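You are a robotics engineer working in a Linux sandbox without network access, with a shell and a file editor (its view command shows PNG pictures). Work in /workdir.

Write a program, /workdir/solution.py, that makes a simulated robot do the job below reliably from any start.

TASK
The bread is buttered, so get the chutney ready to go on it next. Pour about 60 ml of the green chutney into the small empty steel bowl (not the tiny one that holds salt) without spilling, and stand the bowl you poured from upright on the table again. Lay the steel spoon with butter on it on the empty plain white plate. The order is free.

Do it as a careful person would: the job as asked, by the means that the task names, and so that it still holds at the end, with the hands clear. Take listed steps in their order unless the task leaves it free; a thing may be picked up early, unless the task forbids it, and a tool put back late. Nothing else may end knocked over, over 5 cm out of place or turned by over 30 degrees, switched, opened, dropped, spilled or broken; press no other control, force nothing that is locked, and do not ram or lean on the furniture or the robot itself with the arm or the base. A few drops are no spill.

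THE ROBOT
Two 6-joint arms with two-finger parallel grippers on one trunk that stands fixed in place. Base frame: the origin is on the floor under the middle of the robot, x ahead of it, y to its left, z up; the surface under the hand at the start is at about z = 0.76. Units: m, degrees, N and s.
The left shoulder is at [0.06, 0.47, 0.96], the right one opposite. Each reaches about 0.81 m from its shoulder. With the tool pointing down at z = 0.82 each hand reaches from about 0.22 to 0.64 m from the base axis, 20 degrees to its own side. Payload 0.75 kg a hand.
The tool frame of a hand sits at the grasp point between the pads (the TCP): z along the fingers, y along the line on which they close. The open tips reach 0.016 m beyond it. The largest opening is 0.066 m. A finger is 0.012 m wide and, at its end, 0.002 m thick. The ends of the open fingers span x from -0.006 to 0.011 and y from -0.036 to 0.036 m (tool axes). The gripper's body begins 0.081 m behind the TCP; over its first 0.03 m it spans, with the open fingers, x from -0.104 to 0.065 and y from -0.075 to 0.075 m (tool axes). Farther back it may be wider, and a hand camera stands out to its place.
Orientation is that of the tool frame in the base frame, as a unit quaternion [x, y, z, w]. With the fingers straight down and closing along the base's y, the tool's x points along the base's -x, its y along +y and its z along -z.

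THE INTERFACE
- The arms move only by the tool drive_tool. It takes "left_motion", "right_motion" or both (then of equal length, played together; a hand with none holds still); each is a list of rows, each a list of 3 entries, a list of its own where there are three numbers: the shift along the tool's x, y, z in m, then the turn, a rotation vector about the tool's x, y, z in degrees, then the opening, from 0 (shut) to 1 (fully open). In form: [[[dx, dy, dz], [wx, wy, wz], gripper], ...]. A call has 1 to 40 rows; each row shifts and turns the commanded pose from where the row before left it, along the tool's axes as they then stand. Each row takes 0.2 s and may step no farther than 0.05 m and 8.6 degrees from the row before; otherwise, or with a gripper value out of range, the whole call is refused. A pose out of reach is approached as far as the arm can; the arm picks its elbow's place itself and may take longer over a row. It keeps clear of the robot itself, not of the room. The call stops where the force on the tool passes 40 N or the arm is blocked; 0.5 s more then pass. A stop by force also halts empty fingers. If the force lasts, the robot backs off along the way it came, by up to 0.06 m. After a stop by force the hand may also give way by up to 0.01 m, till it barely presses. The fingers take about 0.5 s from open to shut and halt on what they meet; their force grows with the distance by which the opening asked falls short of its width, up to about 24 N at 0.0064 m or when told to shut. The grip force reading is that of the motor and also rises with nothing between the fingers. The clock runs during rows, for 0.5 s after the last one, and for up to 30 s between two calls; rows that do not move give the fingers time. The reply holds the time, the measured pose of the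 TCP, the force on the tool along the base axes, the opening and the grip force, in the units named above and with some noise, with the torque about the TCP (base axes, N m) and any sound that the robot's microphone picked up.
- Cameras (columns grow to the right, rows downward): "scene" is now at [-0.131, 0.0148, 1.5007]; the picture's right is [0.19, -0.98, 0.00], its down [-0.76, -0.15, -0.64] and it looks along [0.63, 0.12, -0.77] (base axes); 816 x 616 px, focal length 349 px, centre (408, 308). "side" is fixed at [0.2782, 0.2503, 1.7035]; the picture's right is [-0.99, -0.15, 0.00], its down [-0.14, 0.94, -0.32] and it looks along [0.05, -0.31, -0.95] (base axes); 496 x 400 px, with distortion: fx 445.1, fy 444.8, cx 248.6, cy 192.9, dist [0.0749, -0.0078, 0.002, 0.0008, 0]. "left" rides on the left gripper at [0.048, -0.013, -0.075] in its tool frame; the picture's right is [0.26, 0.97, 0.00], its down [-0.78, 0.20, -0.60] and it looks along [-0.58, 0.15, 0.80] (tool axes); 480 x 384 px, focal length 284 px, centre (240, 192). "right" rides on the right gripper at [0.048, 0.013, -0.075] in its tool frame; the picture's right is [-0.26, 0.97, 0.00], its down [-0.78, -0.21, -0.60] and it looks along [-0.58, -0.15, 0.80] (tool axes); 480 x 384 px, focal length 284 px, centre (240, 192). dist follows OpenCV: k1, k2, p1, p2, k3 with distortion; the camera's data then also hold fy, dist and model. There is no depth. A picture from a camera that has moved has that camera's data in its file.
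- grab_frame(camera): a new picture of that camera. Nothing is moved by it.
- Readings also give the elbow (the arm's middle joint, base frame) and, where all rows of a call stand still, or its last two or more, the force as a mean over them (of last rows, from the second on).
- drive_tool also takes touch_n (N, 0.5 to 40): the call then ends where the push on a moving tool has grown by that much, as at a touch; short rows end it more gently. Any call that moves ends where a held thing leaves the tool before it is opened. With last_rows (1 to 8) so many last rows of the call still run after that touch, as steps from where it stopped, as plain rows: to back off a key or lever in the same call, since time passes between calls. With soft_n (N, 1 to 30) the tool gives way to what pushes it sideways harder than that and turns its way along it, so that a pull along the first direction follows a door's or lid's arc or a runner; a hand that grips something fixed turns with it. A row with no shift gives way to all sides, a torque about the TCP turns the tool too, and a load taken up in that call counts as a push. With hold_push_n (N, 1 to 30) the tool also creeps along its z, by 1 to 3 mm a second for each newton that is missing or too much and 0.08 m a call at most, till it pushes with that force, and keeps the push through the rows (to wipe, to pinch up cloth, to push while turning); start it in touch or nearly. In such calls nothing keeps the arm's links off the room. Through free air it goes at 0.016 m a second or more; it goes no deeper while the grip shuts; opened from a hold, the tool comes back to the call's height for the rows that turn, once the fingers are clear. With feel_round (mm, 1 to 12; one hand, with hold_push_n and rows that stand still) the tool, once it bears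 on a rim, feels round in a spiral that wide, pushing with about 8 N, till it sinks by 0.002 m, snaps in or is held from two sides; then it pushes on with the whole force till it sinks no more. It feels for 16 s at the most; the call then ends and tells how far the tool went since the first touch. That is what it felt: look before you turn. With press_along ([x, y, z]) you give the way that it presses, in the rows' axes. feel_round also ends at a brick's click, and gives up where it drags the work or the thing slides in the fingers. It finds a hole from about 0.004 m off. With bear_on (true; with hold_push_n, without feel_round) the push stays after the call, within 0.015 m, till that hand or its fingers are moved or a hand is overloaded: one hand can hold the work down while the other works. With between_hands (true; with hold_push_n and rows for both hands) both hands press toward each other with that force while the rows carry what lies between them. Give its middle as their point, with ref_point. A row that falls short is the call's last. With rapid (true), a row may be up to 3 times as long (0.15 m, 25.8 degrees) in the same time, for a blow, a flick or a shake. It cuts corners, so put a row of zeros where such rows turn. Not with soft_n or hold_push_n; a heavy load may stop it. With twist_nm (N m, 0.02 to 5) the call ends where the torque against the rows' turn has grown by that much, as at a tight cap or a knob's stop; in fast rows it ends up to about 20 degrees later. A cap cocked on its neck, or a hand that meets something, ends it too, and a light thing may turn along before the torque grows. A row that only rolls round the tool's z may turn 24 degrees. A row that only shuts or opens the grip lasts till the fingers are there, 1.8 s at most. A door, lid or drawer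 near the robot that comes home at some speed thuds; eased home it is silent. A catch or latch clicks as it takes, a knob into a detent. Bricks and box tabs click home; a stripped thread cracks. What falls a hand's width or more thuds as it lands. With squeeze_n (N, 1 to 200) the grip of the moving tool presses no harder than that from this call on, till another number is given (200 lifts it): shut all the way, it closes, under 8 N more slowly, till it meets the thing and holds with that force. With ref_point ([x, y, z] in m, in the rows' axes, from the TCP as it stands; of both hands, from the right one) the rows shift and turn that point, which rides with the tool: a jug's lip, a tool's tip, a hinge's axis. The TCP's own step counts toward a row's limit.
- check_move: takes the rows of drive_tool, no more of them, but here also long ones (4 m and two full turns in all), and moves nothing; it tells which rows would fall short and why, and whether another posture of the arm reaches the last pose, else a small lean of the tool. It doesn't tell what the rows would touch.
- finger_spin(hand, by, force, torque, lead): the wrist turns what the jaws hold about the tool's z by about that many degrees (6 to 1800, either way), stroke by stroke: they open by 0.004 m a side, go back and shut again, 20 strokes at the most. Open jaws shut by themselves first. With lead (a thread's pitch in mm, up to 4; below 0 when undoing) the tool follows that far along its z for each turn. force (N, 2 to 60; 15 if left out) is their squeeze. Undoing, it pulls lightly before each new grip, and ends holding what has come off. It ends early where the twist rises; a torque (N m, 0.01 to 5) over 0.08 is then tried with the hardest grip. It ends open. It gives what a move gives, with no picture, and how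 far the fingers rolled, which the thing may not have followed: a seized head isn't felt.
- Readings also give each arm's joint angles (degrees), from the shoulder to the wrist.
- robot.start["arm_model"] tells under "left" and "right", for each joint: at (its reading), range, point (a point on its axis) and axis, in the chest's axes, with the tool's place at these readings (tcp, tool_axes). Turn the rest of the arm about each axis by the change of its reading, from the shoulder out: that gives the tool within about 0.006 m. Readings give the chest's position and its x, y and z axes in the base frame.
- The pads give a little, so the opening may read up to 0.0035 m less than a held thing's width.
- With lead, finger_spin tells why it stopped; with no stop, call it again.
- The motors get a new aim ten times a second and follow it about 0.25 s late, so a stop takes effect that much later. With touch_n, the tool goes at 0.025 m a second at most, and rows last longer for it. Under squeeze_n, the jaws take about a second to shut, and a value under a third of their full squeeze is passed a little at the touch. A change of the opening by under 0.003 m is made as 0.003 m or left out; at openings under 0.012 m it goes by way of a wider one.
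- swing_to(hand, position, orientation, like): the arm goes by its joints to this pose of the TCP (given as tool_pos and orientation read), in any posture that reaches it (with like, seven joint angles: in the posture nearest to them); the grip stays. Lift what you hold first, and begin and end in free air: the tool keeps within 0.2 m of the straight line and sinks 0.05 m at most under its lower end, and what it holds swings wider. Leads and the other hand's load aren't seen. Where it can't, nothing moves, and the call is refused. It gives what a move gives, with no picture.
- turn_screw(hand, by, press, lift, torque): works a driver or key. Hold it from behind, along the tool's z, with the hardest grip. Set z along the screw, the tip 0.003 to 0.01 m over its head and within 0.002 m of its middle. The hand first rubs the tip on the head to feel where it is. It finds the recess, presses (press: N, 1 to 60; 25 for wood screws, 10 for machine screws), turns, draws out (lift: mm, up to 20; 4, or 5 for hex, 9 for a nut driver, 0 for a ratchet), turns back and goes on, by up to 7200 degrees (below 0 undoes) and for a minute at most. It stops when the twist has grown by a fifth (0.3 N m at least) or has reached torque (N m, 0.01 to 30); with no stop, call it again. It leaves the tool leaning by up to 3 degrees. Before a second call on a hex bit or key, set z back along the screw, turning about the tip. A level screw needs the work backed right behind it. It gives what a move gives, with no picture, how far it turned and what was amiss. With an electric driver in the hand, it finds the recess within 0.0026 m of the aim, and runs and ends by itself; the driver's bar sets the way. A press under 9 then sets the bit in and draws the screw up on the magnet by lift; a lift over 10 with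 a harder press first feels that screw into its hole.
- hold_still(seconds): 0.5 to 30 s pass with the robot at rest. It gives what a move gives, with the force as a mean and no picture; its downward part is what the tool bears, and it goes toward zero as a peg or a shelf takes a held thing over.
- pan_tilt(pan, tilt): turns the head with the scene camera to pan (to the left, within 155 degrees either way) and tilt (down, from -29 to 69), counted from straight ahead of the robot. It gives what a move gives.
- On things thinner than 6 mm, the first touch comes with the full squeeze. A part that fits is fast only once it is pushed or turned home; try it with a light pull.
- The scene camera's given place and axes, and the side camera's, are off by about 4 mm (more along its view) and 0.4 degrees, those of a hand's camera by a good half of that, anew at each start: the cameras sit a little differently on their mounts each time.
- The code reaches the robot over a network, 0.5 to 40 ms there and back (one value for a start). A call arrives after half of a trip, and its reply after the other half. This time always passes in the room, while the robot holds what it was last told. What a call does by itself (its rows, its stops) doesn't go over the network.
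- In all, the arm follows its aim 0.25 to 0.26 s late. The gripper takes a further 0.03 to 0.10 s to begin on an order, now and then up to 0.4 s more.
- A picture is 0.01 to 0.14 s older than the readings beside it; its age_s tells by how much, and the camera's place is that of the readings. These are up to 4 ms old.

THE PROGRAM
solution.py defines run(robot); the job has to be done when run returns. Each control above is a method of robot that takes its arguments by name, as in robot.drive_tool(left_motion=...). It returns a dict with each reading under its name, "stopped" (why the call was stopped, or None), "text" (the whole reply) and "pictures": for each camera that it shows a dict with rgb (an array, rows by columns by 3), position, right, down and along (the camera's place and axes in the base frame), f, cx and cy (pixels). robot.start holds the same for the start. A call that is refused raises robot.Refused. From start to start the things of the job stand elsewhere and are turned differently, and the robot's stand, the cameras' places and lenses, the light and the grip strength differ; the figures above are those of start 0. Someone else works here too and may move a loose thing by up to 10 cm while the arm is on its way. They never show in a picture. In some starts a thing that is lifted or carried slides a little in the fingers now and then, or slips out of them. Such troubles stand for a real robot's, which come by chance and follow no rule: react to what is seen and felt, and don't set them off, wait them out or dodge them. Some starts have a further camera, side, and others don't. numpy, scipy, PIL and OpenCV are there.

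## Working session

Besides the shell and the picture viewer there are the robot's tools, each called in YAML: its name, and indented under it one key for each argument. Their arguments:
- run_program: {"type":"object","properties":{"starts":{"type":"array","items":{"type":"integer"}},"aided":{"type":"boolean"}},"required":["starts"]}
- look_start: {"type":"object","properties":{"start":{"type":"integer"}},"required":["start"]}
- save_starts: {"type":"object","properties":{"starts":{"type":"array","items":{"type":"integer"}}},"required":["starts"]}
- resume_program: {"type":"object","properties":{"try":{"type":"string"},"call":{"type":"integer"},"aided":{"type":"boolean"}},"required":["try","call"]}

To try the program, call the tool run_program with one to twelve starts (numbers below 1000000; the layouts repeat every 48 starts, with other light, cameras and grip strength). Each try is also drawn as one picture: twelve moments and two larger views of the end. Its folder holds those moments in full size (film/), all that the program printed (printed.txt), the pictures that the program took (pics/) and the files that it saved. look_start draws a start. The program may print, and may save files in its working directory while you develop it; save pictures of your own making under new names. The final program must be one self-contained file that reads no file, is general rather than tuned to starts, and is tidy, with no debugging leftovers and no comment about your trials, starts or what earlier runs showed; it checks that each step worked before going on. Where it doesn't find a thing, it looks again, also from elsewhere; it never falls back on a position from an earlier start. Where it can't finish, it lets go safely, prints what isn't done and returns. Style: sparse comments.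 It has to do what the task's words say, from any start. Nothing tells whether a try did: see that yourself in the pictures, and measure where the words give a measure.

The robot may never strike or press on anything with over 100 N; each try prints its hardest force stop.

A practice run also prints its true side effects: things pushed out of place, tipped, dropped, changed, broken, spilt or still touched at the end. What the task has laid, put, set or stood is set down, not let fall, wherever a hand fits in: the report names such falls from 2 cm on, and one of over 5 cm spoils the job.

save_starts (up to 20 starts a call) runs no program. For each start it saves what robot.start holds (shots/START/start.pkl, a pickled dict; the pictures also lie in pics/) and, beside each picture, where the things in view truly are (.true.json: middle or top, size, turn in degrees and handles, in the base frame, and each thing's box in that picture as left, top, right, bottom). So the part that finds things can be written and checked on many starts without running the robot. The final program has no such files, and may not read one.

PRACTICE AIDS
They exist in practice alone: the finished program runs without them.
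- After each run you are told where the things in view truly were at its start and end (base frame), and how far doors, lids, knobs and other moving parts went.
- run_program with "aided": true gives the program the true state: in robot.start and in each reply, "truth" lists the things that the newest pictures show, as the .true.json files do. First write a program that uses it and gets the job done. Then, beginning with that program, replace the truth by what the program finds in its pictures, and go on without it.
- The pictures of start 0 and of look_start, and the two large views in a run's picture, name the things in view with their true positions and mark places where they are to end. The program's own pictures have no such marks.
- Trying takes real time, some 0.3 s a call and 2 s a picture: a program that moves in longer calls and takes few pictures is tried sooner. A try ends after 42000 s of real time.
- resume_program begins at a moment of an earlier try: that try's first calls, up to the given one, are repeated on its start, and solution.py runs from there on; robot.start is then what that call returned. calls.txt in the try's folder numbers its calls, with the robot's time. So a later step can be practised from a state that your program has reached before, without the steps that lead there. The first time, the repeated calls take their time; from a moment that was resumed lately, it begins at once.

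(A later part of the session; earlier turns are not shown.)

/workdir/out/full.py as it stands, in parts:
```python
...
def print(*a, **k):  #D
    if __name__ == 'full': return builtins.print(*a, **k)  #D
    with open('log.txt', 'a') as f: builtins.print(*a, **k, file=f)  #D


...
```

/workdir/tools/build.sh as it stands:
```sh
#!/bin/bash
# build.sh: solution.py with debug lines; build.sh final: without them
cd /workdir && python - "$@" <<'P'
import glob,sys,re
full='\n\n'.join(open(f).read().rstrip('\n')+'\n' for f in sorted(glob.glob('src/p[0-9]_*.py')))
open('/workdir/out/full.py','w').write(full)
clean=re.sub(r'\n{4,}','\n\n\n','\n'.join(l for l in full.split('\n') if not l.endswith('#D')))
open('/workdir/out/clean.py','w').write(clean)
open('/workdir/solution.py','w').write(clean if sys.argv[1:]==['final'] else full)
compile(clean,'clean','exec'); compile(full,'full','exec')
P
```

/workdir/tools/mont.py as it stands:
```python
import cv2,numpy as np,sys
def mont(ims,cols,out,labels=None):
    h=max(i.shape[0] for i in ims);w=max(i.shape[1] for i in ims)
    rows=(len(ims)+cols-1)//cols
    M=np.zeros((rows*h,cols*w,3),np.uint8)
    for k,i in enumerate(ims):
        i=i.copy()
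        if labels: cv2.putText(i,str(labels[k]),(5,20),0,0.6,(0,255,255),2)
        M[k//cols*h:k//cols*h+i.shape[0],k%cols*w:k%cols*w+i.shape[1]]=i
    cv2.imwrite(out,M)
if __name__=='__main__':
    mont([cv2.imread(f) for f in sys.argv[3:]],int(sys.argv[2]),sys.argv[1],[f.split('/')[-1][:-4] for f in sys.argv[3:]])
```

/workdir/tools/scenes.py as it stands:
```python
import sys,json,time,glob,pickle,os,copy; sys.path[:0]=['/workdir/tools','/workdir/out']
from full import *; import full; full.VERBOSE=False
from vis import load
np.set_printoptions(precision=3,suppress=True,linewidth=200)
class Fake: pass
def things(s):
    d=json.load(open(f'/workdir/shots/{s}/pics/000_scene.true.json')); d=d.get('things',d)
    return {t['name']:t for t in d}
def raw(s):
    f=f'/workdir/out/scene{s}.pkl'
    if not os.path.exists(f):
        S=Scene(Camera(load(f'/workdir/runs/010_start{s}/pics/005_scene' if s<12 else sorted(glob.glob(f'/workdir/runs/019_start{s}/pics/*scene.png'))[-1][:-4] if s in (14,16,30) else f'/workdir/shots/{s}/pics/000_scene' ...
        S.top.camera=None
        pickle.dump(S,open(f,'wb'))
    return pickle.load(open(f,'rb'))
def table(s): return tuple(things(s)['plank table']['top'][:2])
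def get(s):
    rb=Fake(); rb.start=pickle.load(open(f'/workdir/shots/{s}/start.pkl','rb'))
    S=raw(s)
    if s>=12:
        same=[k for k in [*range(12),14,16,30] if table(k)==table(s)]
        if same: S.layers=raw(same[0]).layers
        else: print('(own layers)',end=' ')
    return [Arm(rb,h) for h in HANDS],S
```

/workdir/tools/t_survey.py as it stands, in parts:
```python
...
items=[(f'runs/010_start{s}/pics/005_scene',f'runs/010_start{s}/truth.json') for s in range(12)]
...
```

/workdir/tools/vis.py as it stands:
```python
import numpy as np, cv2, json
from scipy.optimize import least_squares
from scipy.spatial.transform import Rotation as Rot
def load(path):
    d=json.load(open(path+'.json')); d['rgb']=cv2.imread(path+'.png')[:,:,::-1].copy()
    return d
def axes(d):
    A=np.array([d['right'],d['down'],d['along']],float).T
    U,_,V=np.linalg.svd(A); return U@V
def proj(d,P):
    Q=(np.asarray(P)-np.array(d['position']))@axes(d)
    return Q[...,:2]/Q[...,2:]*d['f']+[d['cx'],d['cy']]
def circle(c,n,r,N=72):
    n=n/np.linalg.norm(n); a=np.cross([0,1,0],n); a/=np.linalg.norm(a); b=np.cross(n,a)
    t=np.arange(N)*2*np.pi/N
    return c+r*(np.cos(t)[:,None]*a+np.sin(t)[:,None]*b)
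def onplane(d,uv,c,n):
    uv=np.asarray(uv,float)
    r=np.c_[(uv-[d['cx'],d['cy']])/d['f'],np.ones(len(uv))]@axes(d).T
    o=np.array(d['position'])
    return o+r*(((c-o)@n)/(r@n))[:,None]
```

run_program:
  starts: [0,1,2,4,8,15]
  aided: true

```text
start 0: the program ran to its end; ended at 138 s after 67 calls; force stops 0; side effects: serving plate was pushed out of place; plate was pushed out of place; serving plate is still touched; picture: runs/030_start0/film.png
truly, at the start (base frame, m): steel bowl of green chutney middle [0.489, -0.192, 0.782], turned -155.0 degrees; small steel dip bowl middle [0.553, 0.001, 0.778], turned -32.0 degrees; plank table top [0.47, -0.1, 0.76], turned -90.0 degrees; steel butter spoon middle [0.303, -0.231, 0.766], turned 77.0 degrees; side plate middle [0.36, 0.165, 0.77], turned -90.0 degrees; butter-smeared bread slice middle [0.312, -0.033, 0.786]; bread slice middle [0.298, -0.038, 0.773]; speckled side plate middle [0.296, -0.041, 0.769], turned -90.0 degrees; tomato slice middle [0.358, 0.343, 0.774], turned -15.0 degrees; tomato slice middle [0.364, 0.352, 0.767], turned -7.0 degrees; tomato slice middle [0.295, 0.36, 0.767], turned 33.0 degrees; block of soft butter middle [0.635, 0.261, 0.777]; steel plate of salad slices middle [0.34, 0.405, 0.769], turned -90.0 degrees; tomato slice middle [0.325, 0.413, 0.768], turned 171.0 degrees; steel butter dish middle [0.635, 0.26, 0.767], turned -90.0 degrees; cucumber slice middle [0.399, 0.428, 0.766], turned 156.0 degrees
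truly, at the end (base frame, m): steel bowl of green chutney middle [0.489, -0.192, 0.782], turned -155.0 degrees; small steel dip bowl middle [0.553, 0.001, 0.778], turned -32.0 degrees; plank table top [0.47, -0.1, 0.76], turned -90.0 degrees; steel butter spoon middle [0.326, 0.175, 0.773], turned 32.0 degrees; side plate middle [0.274, 0.284, 0.782], turned -53.0 degrees; cucumber slice middle [0.317, 0.469, 0.767], turned 151.0 degrees; cucumber slice middle [0.358, 0.456, 0.771], turned 169.0 degrees; tomato slice middle [0.325, 0.415, 0.768], turned 171.0 degrees; cucumber slice middle [0.365, 0.465, 0.766], turned -96.0 degrees; steel plate of salad slices middle [0.34, 0.408, 0.769], turned -90.0 degrees; tomato slice middle [0.295, 0.362, 0.767], turned 32.0 degrees; cucumber slice middle [0.399, 0.43, 0.766], turned 156.0 degrees; tomato slice middle [0.358, 0.345, 0.774], turned -15.0 degrees; tomato slice middle [0.364, 0.354, 0.767], turned -7.0 degrees; boiled potato slice middle [0.366, 0.598, 0.768], turned 171.0 degrees; lunch box lid middle [0.53, -0.523, 0.827], turned to -0.0 degrees (shut 0.0, open 105.0)
truly, parts that move: lunch box lid turns from 0 (shut) to 105 (open) degrees: -0 at the start, -0 to -0 on the way, -0 at the end; sandwich press lid turns from 0 (shut) to 100 (open) degrees: -0 at the start, -0 to -0 on the way, -0 at the end
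f 0.31 done False

start 1: the program ran to its end; ended at 82 s after 39 calls; force stops 0; side effects: none; picture: runs/030_start1/film.png
truly, at the start (base frame, m): steel bowl of green chutney middle [0.464, -0.169, 0.782], turned -2.0 degrees; small steel dip bowl middle [0.605, 0.033, 0.778], turned 0.0 degrees; plank table top [0.47, -0.05, 0.76], turned -90.0 degrees; steel butter spoon middle [0.303, -0.181, 0.766], turned 77.0 degrees; side plate middle [0.36, 0.215, 0.77], turned -90.0 degrees; butter-smeared bread slice middle [0.312, 0.017, 0.786]; bread slice middle [0.298, 0.012, 0.773]; speckled side plate middle [0.296, 0.01, 0.769], turned -90.0 degrees; tomato ketchup bottle flip lid middle [0.675, -0.3, 0.96], turned to -0.0 degrees (shut 0.0, open 150.0); tomato slice middle [0.358, 0.393, 0.774], turned -15.0 degrees; tiny steel salt bowl middle [0.652, -0.205, 0.774], turned -90.0 degrees; tomato ketchup bottle middle [0.675, -0.3, 0.858], turned -98.0 degrees; tomato slice middle [0.295, 0.41, 0.767], turned 33.0 degrees; tomato slice middle [0.364, 0.402, 0.767], turned -7.0 degrees; lunch box lid middle [0.53, -0.473, 0.827], turned to -0.0 degrees (shut 0.0, open 105.0)
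truly, at the end (base frame, m): steel bowl of green chutney middle [0.464, -0.169, 0.782], turned -2.0 degrees; small steel dip bowl middle [0.605, 0.033, 0.778], turned 0.0 degrees; plank table top [0.47, -0.05, 0.76], turned -90.0 degrees; steel butter spoon middle [0.319, -0.028, 0.787], turned 79.0 degrees; side plate middle [0.36, 0.215, 0.77], turned -90.0 degrees; tomato slice middle [0.325, 0.463, 0.768], turned 171.0 degrees; cucumber slice middle [0.358, 0.504, 0.771], turned 170.0 degrees; cucumber slice middle [0.316, 0.517, 0.767], turned 151.0 degrees; steel plate of salad slices middle [0.34, 0.455, 0.769], turned -90.0 degrees; tomato slice middle [0.295, 0.41, 0.767], turned 33.0 degrees; tomato slice middle [0.358, 0.393, 0.774], turned -15.0 degrees; cucumber slice middle [0.364, 0.513, 0.766], turned -95.0 degrees; tomato slice middle [0.364, 0.402, 0.767], turned -7.0 degrees; cucumber slice middle [0.399, 0.479, 0.766], turned 156.0 degrees; lunch box lid middle [0.53, -0.473, 0.827], turned to -0.0 degrees (shut 0.0, open 105.0); boiled potato slice middle [0.366, 0.648, 0.768], turned 171.0 degrees
truly, parts that move: tomato ketchup bottle flip lid turns from 0 (shut) to 150 (open) degrees: -0 at the start, -0 to -0 on the way, -0 at the end; lunch box lid turns from 0 (shut) to 105 (open) degrees: -0 at the start, -0 to -0 on the way, -0 at the end; sandwich press lid turns from 0 (shut) to 100 (open) degrees: -0 at the start, -0 to -0 on the way, -0 at the end
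f 0.42 done False

start 2: the program ran to its end; ended at 110 s after 54 calls; force stops 0; side effects: bread was pushed out of place; picture: runs/030_start2/film.png
truly, at the start (base frame, m): steel bowl of green chutney middle [0.451, -0.166, 0.782], turned -60.0 degrees; small steel dip bowl middle [0.593, -0.001, 0.778], turned 11.0 degrees; plank table top [0.47, -0.05, 0.76], turned -90.0 degrees; steel butter spoon middle [0.303, -0.181, 0.766], turned 77.0 degrees; side plate middle [0.36, 0.215, 0.77], turned -90.0 degrees; butter-smeared bread slice middle [0.312, 0.017, 0.786]; bread slice middle [0.298, 0.012, 0.773]; speckled side plate middle [0.296, 0.009, 0.769], turned -90.0 degrees; tomato ketchup bottle flip lid middle [0.675, -0.3, 0.96], turned to -0.0 degrees (shut 0.0, open 150.0); tomato ketchup bottle middle [0.675, -0.3, 0.858], turned -98.0 degrees; tiny steel salt bowl middle [0.652, -0.205, 0.774], turned -90.0 degrees; lunch box lid middle [0.53, -0.473, 0.827], turned to -0.0 degrees (shut 0.0, open 105.0); lunch box middle [0.53, -0.47, 0.782], turned -2.0 degrees; tomato slice middle [0.358, 0.393, 0.774], turned -15.0 degrees; tomato slice middle [0.295, 0.41, 0.767], turned 33.0 degrees; tomato slice middle [0.364, 0.402, 0.767], turned -7.0 degrees
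truly, at the end (base frame, m): steel bowl of green chutney middle [0.451, -0.166, 0.782], turned -60.0 degrees; small steel dip bowl middle [0.593, -0.001, 0.778], turned 11.0 degrees; plank table top [0.47, -0.05, 0.76], turned -90.0 degrees; steel butter spoon middle [0.362, 0.222, 0.785], turned -121.0 degrees; side plate middle [0.36, 0.222, 0.77], turned -91.0 degrees; tomato slice middle [0.325, 0.463, 0.768], turned 171.0 degrees; cucumber slice middle [0.358, 0.504, 0.771], turned 170.0 degrees; cucumber slice middle [0.316, 0.516, 0.767], turned 151.0 degrees; tomato slice middle [0.295, 0.41, 0.767], turned 33.0 degrees; steel plate of salad slices middle [0.34, 0.455, 0.769], turned -90.0 degrees; tomato slice middle [0.358, 0.393, 0.774], turned -15.0 degrees; cucumber slice middle [0.364, 0.513, 0.766], turned -95.0 degrees; tomato slice middle [0.364, 0.402, 0.767], turned -7.0 degrees; cucumber slice middle [0.399, 0.478, 0.766], turned 156.0 degrees; lunch box lid middle [0.53, -0.473, 0.827], turned to -0.0 degrees (shut 0.0, open 105.0); butter-smeared bread slice middle [0.354, 0.291, 0.782]
truly, parts that move: tomato ketchup bottle flip lid turns from 0 (shut) to 150 (open) degrees: -0 at the start, -0 to -0 on the way, -0 at the end; lunch box lid turns from 0 (shut) to 105 (open) degrees: -0 at the start, -0 to -0 on the way, -0 at the end; sandwich press lid turns from 0 (shut) to 100 (open) degrees: -0 at the start, -0 to -0 on the way, -0 at the end
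f 0.58 done True

start 4: the program ran to its end; ended at 87 s after 39 calls; force stops 0; side effects: none; picture: runs/030_start4/film.png
truly, at the start (base frame, m): steel bowl of green chutney middle [0.42, -0.144, 0.782], turned -98.0 degrees; small steel dip bowl middle [0.543, 0.013, 0.778], turned -104.0 degrees; plank table top [0.47, 0.0, 0.76], turned -90.0 degrees; steel butter spoon middle [0.303, -0.131, 0.766], turned 77.0 degrees; side plate middle [0.36, 0.265, 0.77], turned -90.0 degrees; butter-smeared bread slice middle [0.312, 0.067, 0.786]; bread slice middle [0.298, 0.062, 0.773]; speckled side plate middle [0.297, 0.059, 0.769], turned -90.0 degrees; tomato slice middle [0.358, 0.443, 0.774], turned -15.0 degrees; tomato slice middle [0.364, 0.452, 0.767], turned -7.0 degrees; tomato ketchup bottle flip lid middle [0.675, -0.25, 0.96], turned to -0.0 degrees (shut 0.0, open 150.0)
truly, at the end (base frame, m): steel bowl of green chutney middle [0.42, -0.144, 0.782], turned -98.0 degrees; small steel dip bowl middle [0.543, 0.013, 0.778], turned -104.0 degrees; plank table top [0.47, 0.0, 0.76], turned -90.0 degrees; steel butter spoon middle [0.329, 0.096, 0.788], turned 176.0 degrees; side plate middle [0.36, 0.265, 0.77], turned -90.0 degrees; tomato slice middle [0.358, 0.443, 0.774], turned -15.0 degrees; tomato slice middle [0.295, 0.46, 0.767], turned 33.0 degrees; tomato slice middle [0.325, 0.513, 0.768], turned 171.0 degrees; tomato slice middle [0.364, 0.452, 0.767], turned -7.0 degrees; steel plate of salad slices middle [0.34, 0.505, 0.769], turned -90.0 degrees; cucumber slice middle [0.358, 0.554, 0.771], turned 170.0 degrees; cucumber slice middle [0.317, 0.566, 0.767], turned 151.0 degrees; cucumber slice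 middle [0.364, 0.563, 0.766], turned -95.0 degrees; sandwich press lid middle [0.407, -0.695, 0.853], turned to -0.0 degrees (shut 0.0, open 100.0); cucumber slice middle [0.399, 0.528, 0.766], turned 156.0 degrees; lunch box lid middle [0.53, -0.423, 0.827], turned to -0.0 degrees (shut 0.0, open 105.0)
truly, parts that move: tomato ketchup bottle flip lid turns from 0 (shut) to 150 (open) degrees: -0 at the start, -0 to -0 on the way, -0 at the end; sandwich press lid turns from 0 (shut) to 100 (open) degrees: -0 at the start, -0 to -0 on the way, -0 at the end; lunch box lid turns from 0 (shut) to 105 (open) degrees: -0 at the start, -0 to -0 on the way, -0 at the end
f 0.53 done False

start 8: the program ran to its end; ended at 75 s after 40 calls; force stops 0; side effects: none; picture: runs/030_start8/film.png
truly, at the start (base frame, m): steel bowl of green chutney middle [0.502, -0.261, 0.782], turned 179.0 degrees; small steel dip bowl middle [0.503, 0.011, 0.778], turned -145.0 degrees; plank table top [0.47, -0.05, 0.76], turned -90.0 degrees; steel butter spoon middle [0.303, -0.181, 0.766], turned 77.0 degrees; side plate middle [0.346, 0.214, 0.77], turned -1.0 degrees; butter-smeared bread slice middle [0.312, 0.017, 0.786]; bread slice middle [0.298, 0.012, 0.773]; speckled side plate middle [0.296, 0.009, 0.769], turned -90.0 degrees; tomato ketchup bottle flip lid middle [0.675, -0.3, 0.96], turned to -0.0 degrees (shut 0.0, open 150.0); tomato ketchup bottle middle [0.675, -0.3, 0.858], turned -98.0 degrees; lunch box lid middle [0.53, -0.473, 0.827], turned to -0.0 degrees (shut 0.0, open 105.0); tiny steel salt bowl middle [0.652, -0.205, 0.774], turned -90.0 degrees; lunch box middle [0.53, -0.47, 0.782], turned -2.0 degrees; tomato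 slice middle [0.358, 0.393, 0.774], turned -15.0 degrees; tomato slice middle [0.364, 0.402, 0.767], turned -7.0 degrees; tomato slice middle [0.295, 0.41, 0.767], turned 33.0 degrees
truly, at the end (base frame, m): steel bowl of green chutney middle [0.502, -0.261, 0.782], turned 179.0 degrees; small steel dip bowl middle [0.503, 0.011, 0.778], turned -145.0 degrees; plank table top [0.47, -0.05, 0.76], turned -90.0 degrees; steel butter spoon middle [0.351, 0.209, 0.778], turned 3.0 degrees; side plate middle [0.346, 0.214, 0.77], turned -1.0 degrees; tomato slice middle [0.325, 0.463, 0.768], turned 171.0 degrees; cucumber slice middle [0.358, 0.504, 0.771], turned 170.0 degrees; cucumber slice middle [0.316, 0.516, 0.767], turned 151.0 degrees; tomato slice middle [0.295, 0.41, 0.767], turned 33.0 degrees; steel plate of salad slices middle [0.34, 0.455, 0.769], turned -90.0 degrees; tomato slice middle [0.358, 0.393, 0.774], turned -15.0 degrees; cucumber slice middle [0.364, 0.513, 0.766], turned -95.0 degrees; tomato slice middle [0.364, 0.402, 0.767], turned -7.0 degrees; cucumber slice middle [0.399, 0.478, 0.766], turned 156.0 degrees; lunch box lid middle [0.53, -0.473, 0.827], turned to -0.0 degrees (shut 0.0, open 105.0); boiled potato slice middle [0.366, 0.648, 0.768], turned 171.0 degrees
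truly, parts that move: tomato ketchup bottle flip lid turns from 0 (shut) to 150 (open) degrees: -0 at the start, -0 to -0 on the way, -0 at the end; lunch box lid turns from 0 (shut) to 105 (open) degrees: -0 at the start, -0 to -0 on the way, -0 at the end; sandwich press lid turns from 0 (shut) to 100 (open) degrees: -0 at the start, -0 to -0 on the way, -0 at the end
f 0.36 done True

start 15: the program ran to its end; ended at 107 s after 57 calls; force stops 0; side effects: bread was pushed out of place; picture: runs/030_start15/film.png
truly, at the start (base frame, m): steel bowl of green chutney middle [0.536, -0.146, 0.782], turned 99.0 degrees; small steel dip bowl middle [0.535, -0.003, 0.778], turned 98.0 degrees; plank table top [0.47, -0.05, 0.76], turned -90.0 degrees; steel butter spoon middle [0.303, -0.181, 0.766], turned 77.0 degrees; side plate middle [0.36, 0.215, 0.77], turned -90.0 degrees; butter-smeared bread slice middle [0.312, 0.017, 0.786]; bread slice middle [0.298, 0.012, 0.773]; speckled side plate middle [0.296, 0.009, 0.769], turned -90.0 degrees; tomato ketchup bottle flip lid middle [0.675, -0.3, 0.96], turned to -0.0 degrees (shut 0.0, open 150.0); lunch box lid middle [0.53, -0.473, 0.827], turned to -0.0 degrees (shut 0.0, open 105.0); tomato ketchup bottle middle [0.675, -0.3, 0.858], turned -98.0 degrees; tiny steel salt bowl middle [0.652, -0.205, 0.774], turned -90.0 degrees; lunch box middle [0.53, -0.47, 0.782], turned -2.0 degrees; tomato slice middle [0.358, 0.393, 0.774], turned -15.0 degrees
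truly, at the end (base frame, m): steel bowl of green chutney middle [0.536, -0.146, 0.782], turned 99.0 degrees; small steel dip bowl middle [0.535, -0.003, 0.778], turned 98.0 degrees; plank table top [0.47, -0.05, 0.76], turned -90.0 degrees; steel butter spoon middle [0.353, 0.219, 0.784], turned -5.0 degrees; side plate middle [0.36, 0.215, 0.77], turned -90.0 degrees; tomato slice middle [0.325, 0.463, 0.768], turned 171.0 degrees; cucumber slice middle [0.358, 0.504, 0.771], turned 170.0 degrees; cucumber slice middle [0.316, 0.516, 0.767], turned 151.0 degrees; steel plate of salad slices middle [0.34, 0.455, 0.769], turned -90.0 degrees; tomato slice middle [0.295, 0.41, 0.767], turned 33.0 degrees; cucumber slice middle [0.364, 0.513, 0.766], turned -95.0 degrees; tomato slice middle [0.358, 0.393, 0.774], turned -15.0 degrees; tomato slice middle [0.364, 0.402, 0.767], turned -7.0 degrees; cucumber slice middle [0.399, 0.478, 0.766], turned 156.0 degrees; lunch box lid middle [0.53, -0.473, 0.827], turned to -0.0 degrees (shut 0.0, open 105.0); boiled potato slice middle [0.366, 0.648, 0.768], turned 171.0 degrees
truly, parts that move: tomato ketchup bottle flip lid turns from 0 (shut) to 150 (open) degrees: -0 at the start, -0 to -0 on the way, -0 at the end; lunch box lid turns from 0 (shut) to 105 (open) degrees: -0 at the start, -0 to -0 on the way, -0 at the end; sandwich press lid turns from 0 (shut) to 100 (open) degrees: -0 at the start, -0 to -0 on the way, -0 at the end
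f 0.64 done True
```

```bash
cd /workdir; bash tools/build.sh; for s in 0 1 2 4 8 15; do echo == $s; sed -n '/DROPPED/,$p' runs/030_start$s/log.txt | grep -v "^round\|vacated\|resync\|side plate\|^   t " | cut -c1-140 | head -14; done; python - <<'P'
import sys,glob,json; sys.path.insert(0,'/workdir/tools')
from mont import *
ims=[];names=[]
for s in (0,1,2,4,8,15):
    fs=sorted(glob.glob(f'/workdir/runs/030_start{s}/pics/*scene.png'))
    f=fs[3]
    im=cv2.imread(f)[255:400,290:560]
    ims.append(cv2.resize(im,None,fx=2,fy=2,interpolation=cv2.INTER_CUBIC)); names.append(f'{s} '+f[-13:-4])
mont(ims,3,'/workdir/out/a.png',names)
P
```

```text
== 0
DROPPED at 0.31
spoon score 0.72 [ 0.336 -0.102  0.769] 60
spoon score 0.72 [ 0.336 -0.102  0.769] 59.99999999999999
   true steel butter spoon [0.321, -0.1, 0.787] tilt 18 yaw 75.0 [ 15.  -2. -18.]
spoon plan right -10.3 grasp [-0.038   0.      0.0091] [ 0.342   0.     -0.9397] [-0.9397  0.     -0.342 ] rest [0.3438 0.137  0.782 ] 70
spoon score 0.49 [ 0.338 -0.084  0.769] 70.0
aside 0.0007 along 0.0166
spoon score 0.51 [ 0.3454 -0.0717  0.769 ] 70.0
aside -0.0003 along 0.031
the spoon is not in the right hand
spoon score 0.67 [ 0.338 -0.114  0.769] 50
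spoon score 0.86 [ 0.336 -0.112  0.769] 46.0
   true steel butter spoon [0.336, -0.119, 0.766] tilt 5 yaw 47.0 [0. 7. 3.]
spoon plan right -9.9 grasp [-0.038   0.      0.0081] [ 0.6428 -0.     -0.766 ] [ 0.766  -0.      0.6428] rest [0.3488 0.1623 0.782 ] 40
== 1
DROPPED at 0.42
spoon score 0.5 [0.318 0.098 0.769] 310
spoon score 0.48 [0.32  0.096 0.769] 310
spoon score 0.53 [0.318 0.102 0.769] 310
spoon score 0.49 [0.316 0.098 0.769] 310
spoon score 0.49 [0.318 0.098 0.769] 310
spoon score 0.48 [0.322 0.094 0.769] 310
spoon score 0.52 [0.318 0.102 0.769] 310
spoon score 0.48 [0.316 0.098 0.769] 310
not found: spoon
   true steel butter spoon [0.319, -0.028, 0.787] tilt 18 yaw 79.0 
== 2
DROPPED at 0.58
spoon score 0.57 [0.372 0.036 0.769] 90
spoon score 0.58 [0.374 0.044 0.769] 88.0
   true steel butter spoon [0.341, 0.05, 0.79] tilt 4 yaw 70.0 [ 33.  -6. -21.]
spoon plan left -5.2 grasp [-0.005   0.      0.0088] [-0.1736  0.     -0.9848] [-0.9848  0.      0.1736] rest [0.3539 0.1947 0.782 ] 70
spoon score 0.49 [0.366 0.07  0.769] 94.0
aside 0.0084 along 0.0257
spoon score 0.46 [0.3656 0.0763 0.769 ] 94.0
aside 0.0006 along 0.032
the spoon is not in the left hand
spoon score 0.69 [0.342 0.052 0.769] 30
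spoon score 0.69 [0.34  0.054 0.769] 27.999999999999996
   true steel butter spoon [0.341, 0.067, 0.78] tilt 8 yaw 24.0 [ -1. -13. -11.]
spoon plan left -4.7 grasp [-0.005   0.      0.0088] [-0.1736  0.     -0.9848] [-0.9848  0.      0.1736] rest [0.364  0.2224 0.782 ] -120
== 4
DROPPED at 0.53
spoon score 0.44 [0.622 0.446 0.769] 310
spoon score 0.45 [0.624 0.444 0.769] 310
spoon score 0.47 [0.624 0.446 0.769] 310
spoon score 0.43 [0.62  0.446 0.769] 310
spoon score 0.44 [0.274 0.176 0.769] 280
spoon score 0.46 [0.624 0.444 0.769] 310
spoon score 0.47 [0.624 0.446 0.769] 310
spoon score 0.44 [0.272 0.176 0.769] 280
not found: spoon
   true steel butter spoon [0.329, 0.096, 0.788] tilt 17 yaw 176.0 
== 8
DROPPED at 0.36
spoon score 0.55 [ 0.336 -0.058  0.769] 70
spoon score 0.56 [ 0.338 -0.058  0.769] 68.0
   true steel butter spoon [0.315, -0.046, 0.787] tilt 18 yaw 80.0 [ 23. -12. -18.]
spoon plan left -6.1 grasp [-0.005   0.      0.0091] [-0.342   0.     -0.9397] [-0.9397  0.      0.342 ] rest [0.342 0.208 0.782] 0
spoon score 0.48 [ 0.318 -0.044  0.769] 78.0
aside 0.0229 along 0.0055
spoon score 0.47 [ 0.3207 -0.0234  0.769 ] 78.0
aside 0.0052 along 0.0256
   true steel butter spoon [0.337, 0.205, 0.847] tilt 12 yaw 3.0 [  5.   3. -65.]
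   touch_down 0.2
spoon score 0.75 [0.366 0.206 0.769] 10
spoon score 0.87 [0.368 0.202 0.778] 6.0
   true steel butter spoon [0.351, 0.209, 0.778] tilt 4 yaw 3.0 [17. -7.  0.]
== 15
DROPPED at 0.64
spoon score 0.66 [0.372 0.066 0.769] 100
spoon score 0.7 [0.372 0.066 0.769] 98.0
   true steel butter spoon [0.327, 0.056, 0.791] tilt 1 yaw 74.0 [ 45.  10. -22.]
spoon plan left -5.2 grasp [-0.005   0.      0.0088] [-0.1736  0.     -0.9848] [-0.9848  0.      0.1736] rest [0.35  0.22  0.782] 0
spoon score 0.83 [0.356 0.094 0.769] 108.0
aside 0.0111 along 0.03
spoon score 0.84 [0.357  0.1025 0.769 ] 108.0
aside -0.0022 along 0.0382
the spoon is not in the left hand
spoon score 0.56 [0.338 0.068 0.769] 70
spoon score 0.56 [0.34  0.068 0.769] 72.0
   true steel butter spoon [0.32, 0.058, 0.79] tilt 3 yaw 71.0 [ 20.  10. -21.]
spoon plan left -4.7 grasp [-0.005   0.      0.0088] [-0.1736  0.     -0.9848] [-0.9848  0.      0.1736] rest [0.35  0.22  0.782] 0
```

View /workdir/out/a.png

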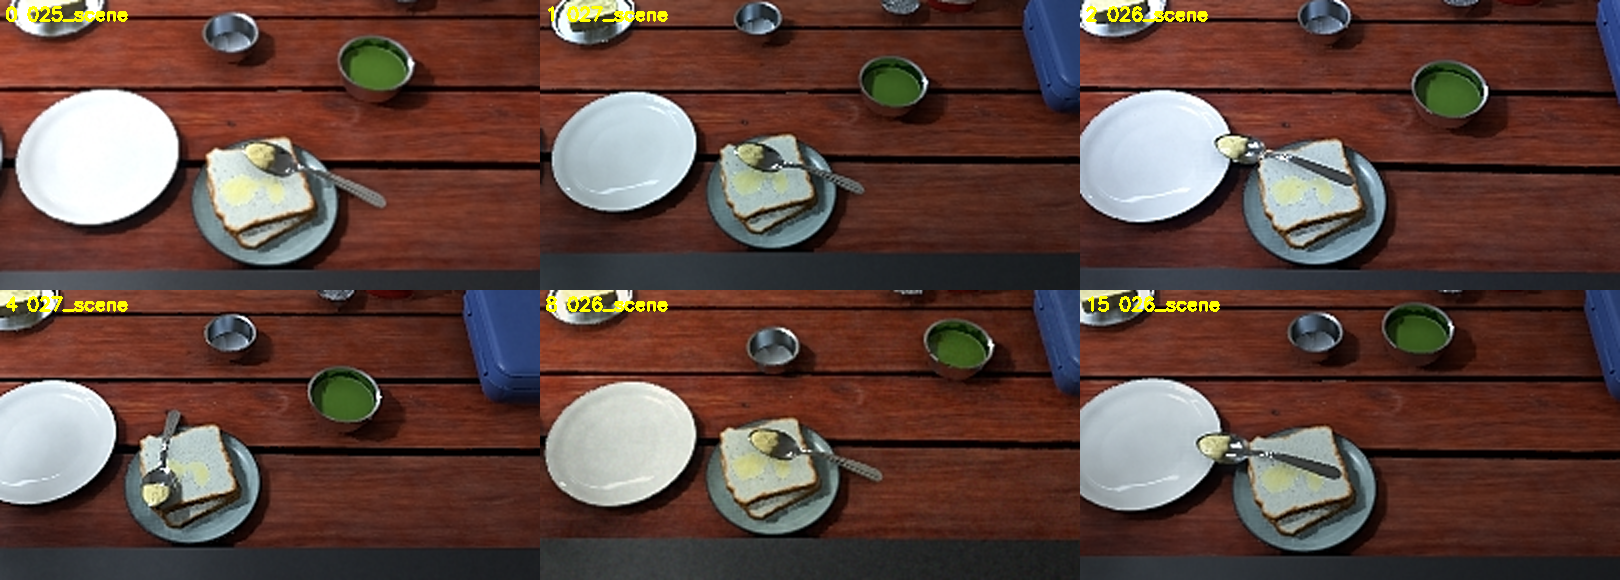

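```bash
cd /workdir; sed -n '/DROPPED/,$p' runs/030_start0/log.txt | grep -v "^round\|vacated\|resync" | sed 's/lead \[[^]]*\]//' | cut -c1-150 | sed -n '19,62p'; python - <<'P'
import sys,glob,json; sys.path.insert(0,'/workdir/tools')
from mont import *
fs=sorted(glob.glob('/workdir/runs/030_start0/pics/*.png'))
print([f[-14:-4] for f in fs])
fs=[f for f in fs if int(f.split('/')[-1][:3])>36][:8]
ims=[cv2.resize(cv2.imread(f)[225:430,270:526] if 'scene' in f else cv2.imread(f),(400,320),interpolation=cv2.INTER_CUBIC) for f in fs]
mont(ims,4,'/workdir/out/a.png',[f[-14:-4] for f in fs])
P
```

```text
spoon score 0.67 [ 0.338 -0.114  0.769] 50
spoon score 0.86 [ 0.336 -0.112  0.769] 46.0
   true steel butter spoon [0.336, -0.119, 0.766] tilt 5 yaw 47.0 [0. 7. 3.]
   true side plate [0.36, 0.165, 0.77] tilt 0 yaw -90.0 [-2.  5. 10.]
spoon plan right -9.9 grasp [-0.038   0.      0.0081] [ 0.6428 -0.     -0.766 ] [ 0.766  -0.      0.6428] rest [0.3488 0.1623 0.782 ] 40
   t 74.5 right 36 miss [ 2.  -2.5 -0.5] q [  55.   13.  134. -139.    9.  -36.]  F 5 w 0.0429
spoon score 0.33 [ 0.34  -0.126  0.769] 56.0
aside -0.0192 along -0.0073
   t 75.9 right 3 miss [ 0.1 -0.6 -1.5] q [  52.   18.  135. -162.   13.  -12.]  F 8 w 0.0429
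spoon score 0.35 [ 0.3318 -0.1393  0.769 ] 52.0
aside -0.0007 along -0.0226
   t 76.9 right 2 miss [ 0.8  0.1 -0.4] q [  52.   21.  135. -166.   17.   -9.]  F 8 w 0.0429
   t 83.3 right 7 miss [ 2.1 -2.5 -3.2] q [  53.   11.  135. -144.    9.  -29.]  F 13 w 0.0034
   t 86.8 right 15 miss [ -4.4  -1.5 -11.1] q [  73.   53.   55.  -26.   45. -134.]  F 30 w 0.0011
   t 90.0 right 9 miss [-5.6  2.5 -0.6] q [  75.   45.   58.  -25.   50. -136.]  F 11 w 0.0333
the spoon is not in the right hand
   t 96.4 right 29 miss [-2.4  2.6 -0.3] q [ -0. -26. 113.   1.  90.  -1.]  F 13 w 0.0659
spoon score 0.82 [0.324 0.18  0.769] 30
spoon score 0.9 [0.326 0.18  0.769] 34.0
spoon score 0.8 [0.324 0.18  0.769] 30
spoon score 0.89 [0.324 0.18  0.769] 34.0
spoon score 0.85 [0.326 0.18  0.769] 30
spoon score 0.93 [0.326 0.18  0.769] 34.0
spoon score 0.84 [0.324 0.18  0.769] 30
spoon score 0.89 [0.326 0.18  0.769] 31.999999999999996
   t 113.2 left 16 miss [ 2.  -2.1 -4.7] q [ 40. -24. 112.  -1.  90.   1.]  F 2 w 0.0659
   t 116.9 right 16 miss [0.8 3.9 1.3] q [-41. -25. 112.   2.  90.  -0.]  F 11 w 0.0659
spoon score 0.81 [0.324 0.18  0.769] 30
spoon score 0.88 [0.324 0.18  0.769] 34.0
spoon score 0.79 [0.322 0.178 0.769] 30
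spoon score 0.88 [0.322 0.178 0.769] 34.0
spoon score 0.84 [0.326 0.18  0.769] 30
spoon score 0.91 [0.326 0.18  0.769] 31.999999999999996
spoon score 0.82 [0.324 0.18  0.769] 30
spoon score 0.87 [0.324 0.18  0.769] 31.999999999999996
not found: plate
   true steel butter spoon [0.326, 0.175, 0.773] tilt 7 yaw 32.0 
   t 134.1 right 17 miss [ 8.2 -3.9  2.3] q [ -0. -25. 111.  -1.  88.   1.]  F 7 w 0.0659
   t 138.0 left 17 miss [-0.6  3.6  0.6] q [  0. -25. 112.   0.  90.  -1.]  F 6 w 0.0659
['s/000_left', '/000_right', '/000_scene', 's/000_side', '/005_scene', '/008_scene', '/009_right', '/011_right', '/025_scene', '/028_scene', '/029_right', '/031_right', '/043_scene', '/046_scene', '/047_right', '/049_right', '/062_scene', '/064_scene', '/066_scene', '/068_scene', '/073_scene', '/075_scene', '/077_scene', '/079_scene']
```

View /workdir/out/a.png

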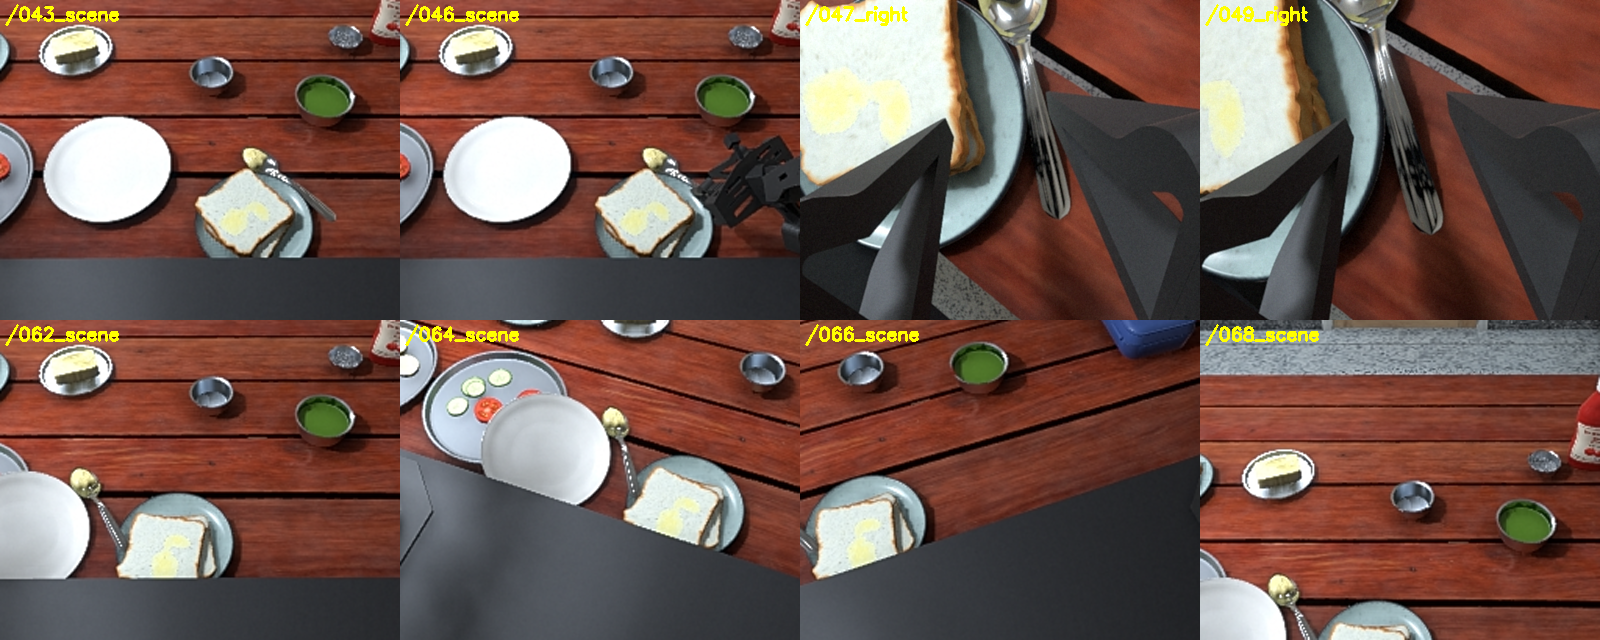

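```bash
cd /workdir; python - <<'P'
import glob,re,collections
d=collections.defaultdict(list)
for f in sorted(glob.glob('runs/0[23][0-9]_*/log.txt')):
    if f<'runs/024': continue
    g=None
    for l in open(f):
        m=re.match(r'spoon plan \w+ \S+ grasp \[\s*(\S+)',l)
        if m: g=m.group(1); continue
        m=re.search(r'^   t .* w ([\d.]+)$',l)
        if g and m and float(m.group(1))<0.032:
            d[g].append((float(m.group(1)),f[5:-8].replace('_start',':'))); g=None
        if l.startswith('chutney plan'): g=None
for k,v in d.items():
    v.sort(); print(k,len(v),v[:5],v[-4:])
P
for s in 2 15; do sed -n '/DROPPED/,$p' runs/030_start$s/log.txt | grep "^   t \|not in" | awk '{printf "%s ", $NF}'; echo; done; cat tools/t_spoon.py; cat tools/t_survey.py | head -40
```

```text
-0.038 30 [(0.0004, '030:0'), (0.0034, '030:0'), (0.0089, '027:30'), (0.0096, '029:13'), (0.0101, '026:3')] [(0.0132, '026:8'), (0.0133, '024:23'), (0.0133, '027:23'), (0.015, '026:2')]
-0.005 9 [(0.0038, '030:15'), (0.006, '030:8'), (0.0061, '030:2'), (0.007, '027:30'), (0.0078, '027:18')] [(0.008, '027:77'), (0.0083, '026:4'), (0.0094, '024:29'), (0.0099, '027:22')]
-0.022 2 [(0.0084, '027:77'), (0.0129, '027:31')] [(0.0084, '027:77'), (0.0129, '027:31')]
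0.066 0.0428 0.0428 0.0428 0.0425 0.0425 0.033 hand 0.066 0.0428 0.0428 0.0428 0.0061 0.0061 0.0061 0.0061 0.033 0.066 
0.0661 0.0429 0.0429 0.0429 0.0429 0.0429 0.0429 0.0328 hand 0.0658 0.0426 0.0426 0.0426 0.0426 0.0426 0.0038 0.0038 0.0038 0.0038 0.0328 0.0658 
from scenes import *
for s in range(36):
    arms,S=get(s)
    if S.plate is None: continue
    t=time.time(); p=plan_spoon(arms,S)
    if p is None: print(s,S.spoon[:2,3],S.plate,None); continue
    print(s,S.spoon[:2,3],S.plate[:2],p.arm.hand,round(p.score,2),p.grasp[0,3],np.round(p.arm.inverse(S.spoon@p.grasp)),np.round(p.arm.inverse(p.rest@p.grasp)),round(np.degrees(np.arcsin(p.grasp[0,2]))),round(apart(p.rest[:3,3],S.plate),3),round(time.time()-t,1))
import sys,json,time,glob; sys.path[:0]=['/workdir/tools','/workdir/out']
from full import *
from vis import load
from mont import mont
np.set_printoptions(precision=1,suppress=True,linewidth=200)
ims=[]
items=[(f'runs/010_start{s}/pics/005_scene',f'runs/010_start{s}/truth.json') for s in range(12)]
if len(sys.argv)>1: items=[(f'shots/{s}/pics/000_scene',f'shots/{s}/pics/000_scene.true.json') for s in range(12,36)]
for p,t in items:
    T=json.load(open(t)); T=T if isinstance(T,list) else T['things']
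    T={t['name']:t for t in T}
    t0=time.time(); S=Scene(Camera(load(p))); t0=time.time()-t0
    out=[]
    for n,v in (('steel bowl of green chutney',S.source),('small steel dip bowl',S.dip),('side plate',S.plate),('steel butter spoon',None if S.spoon is None else S.spoon[:3,3])):
        out.append((None,n in T) if v is None or n not in T else (v[:2]-T[n]['centre'][:2])*1e3)
    print(p.split('/')[1],round(t0,2),*out,S.spoon is not None and azimuth(S.spoon[:3,0]))
    H=np.zeros(S.top.x.shape)
    for h,d in S.layers: H[d==0]=h-TABLE
    im=np.stack([S.top.of(S.top.camera.rgb[...,k],.78) for k in (2,1,0)],-1)
    col=cv2.applyColorMap((H/.21*255).astype('u1'),cv2.COLORMAP_JET)
    im[H>0]=.4*im[H>0]+.6*col[H>0]
    ims.append(np.clip(im[::-1,::-1],0,255).astype('u1').copy())
mont(ims[:6],2,'out/a.png')
```

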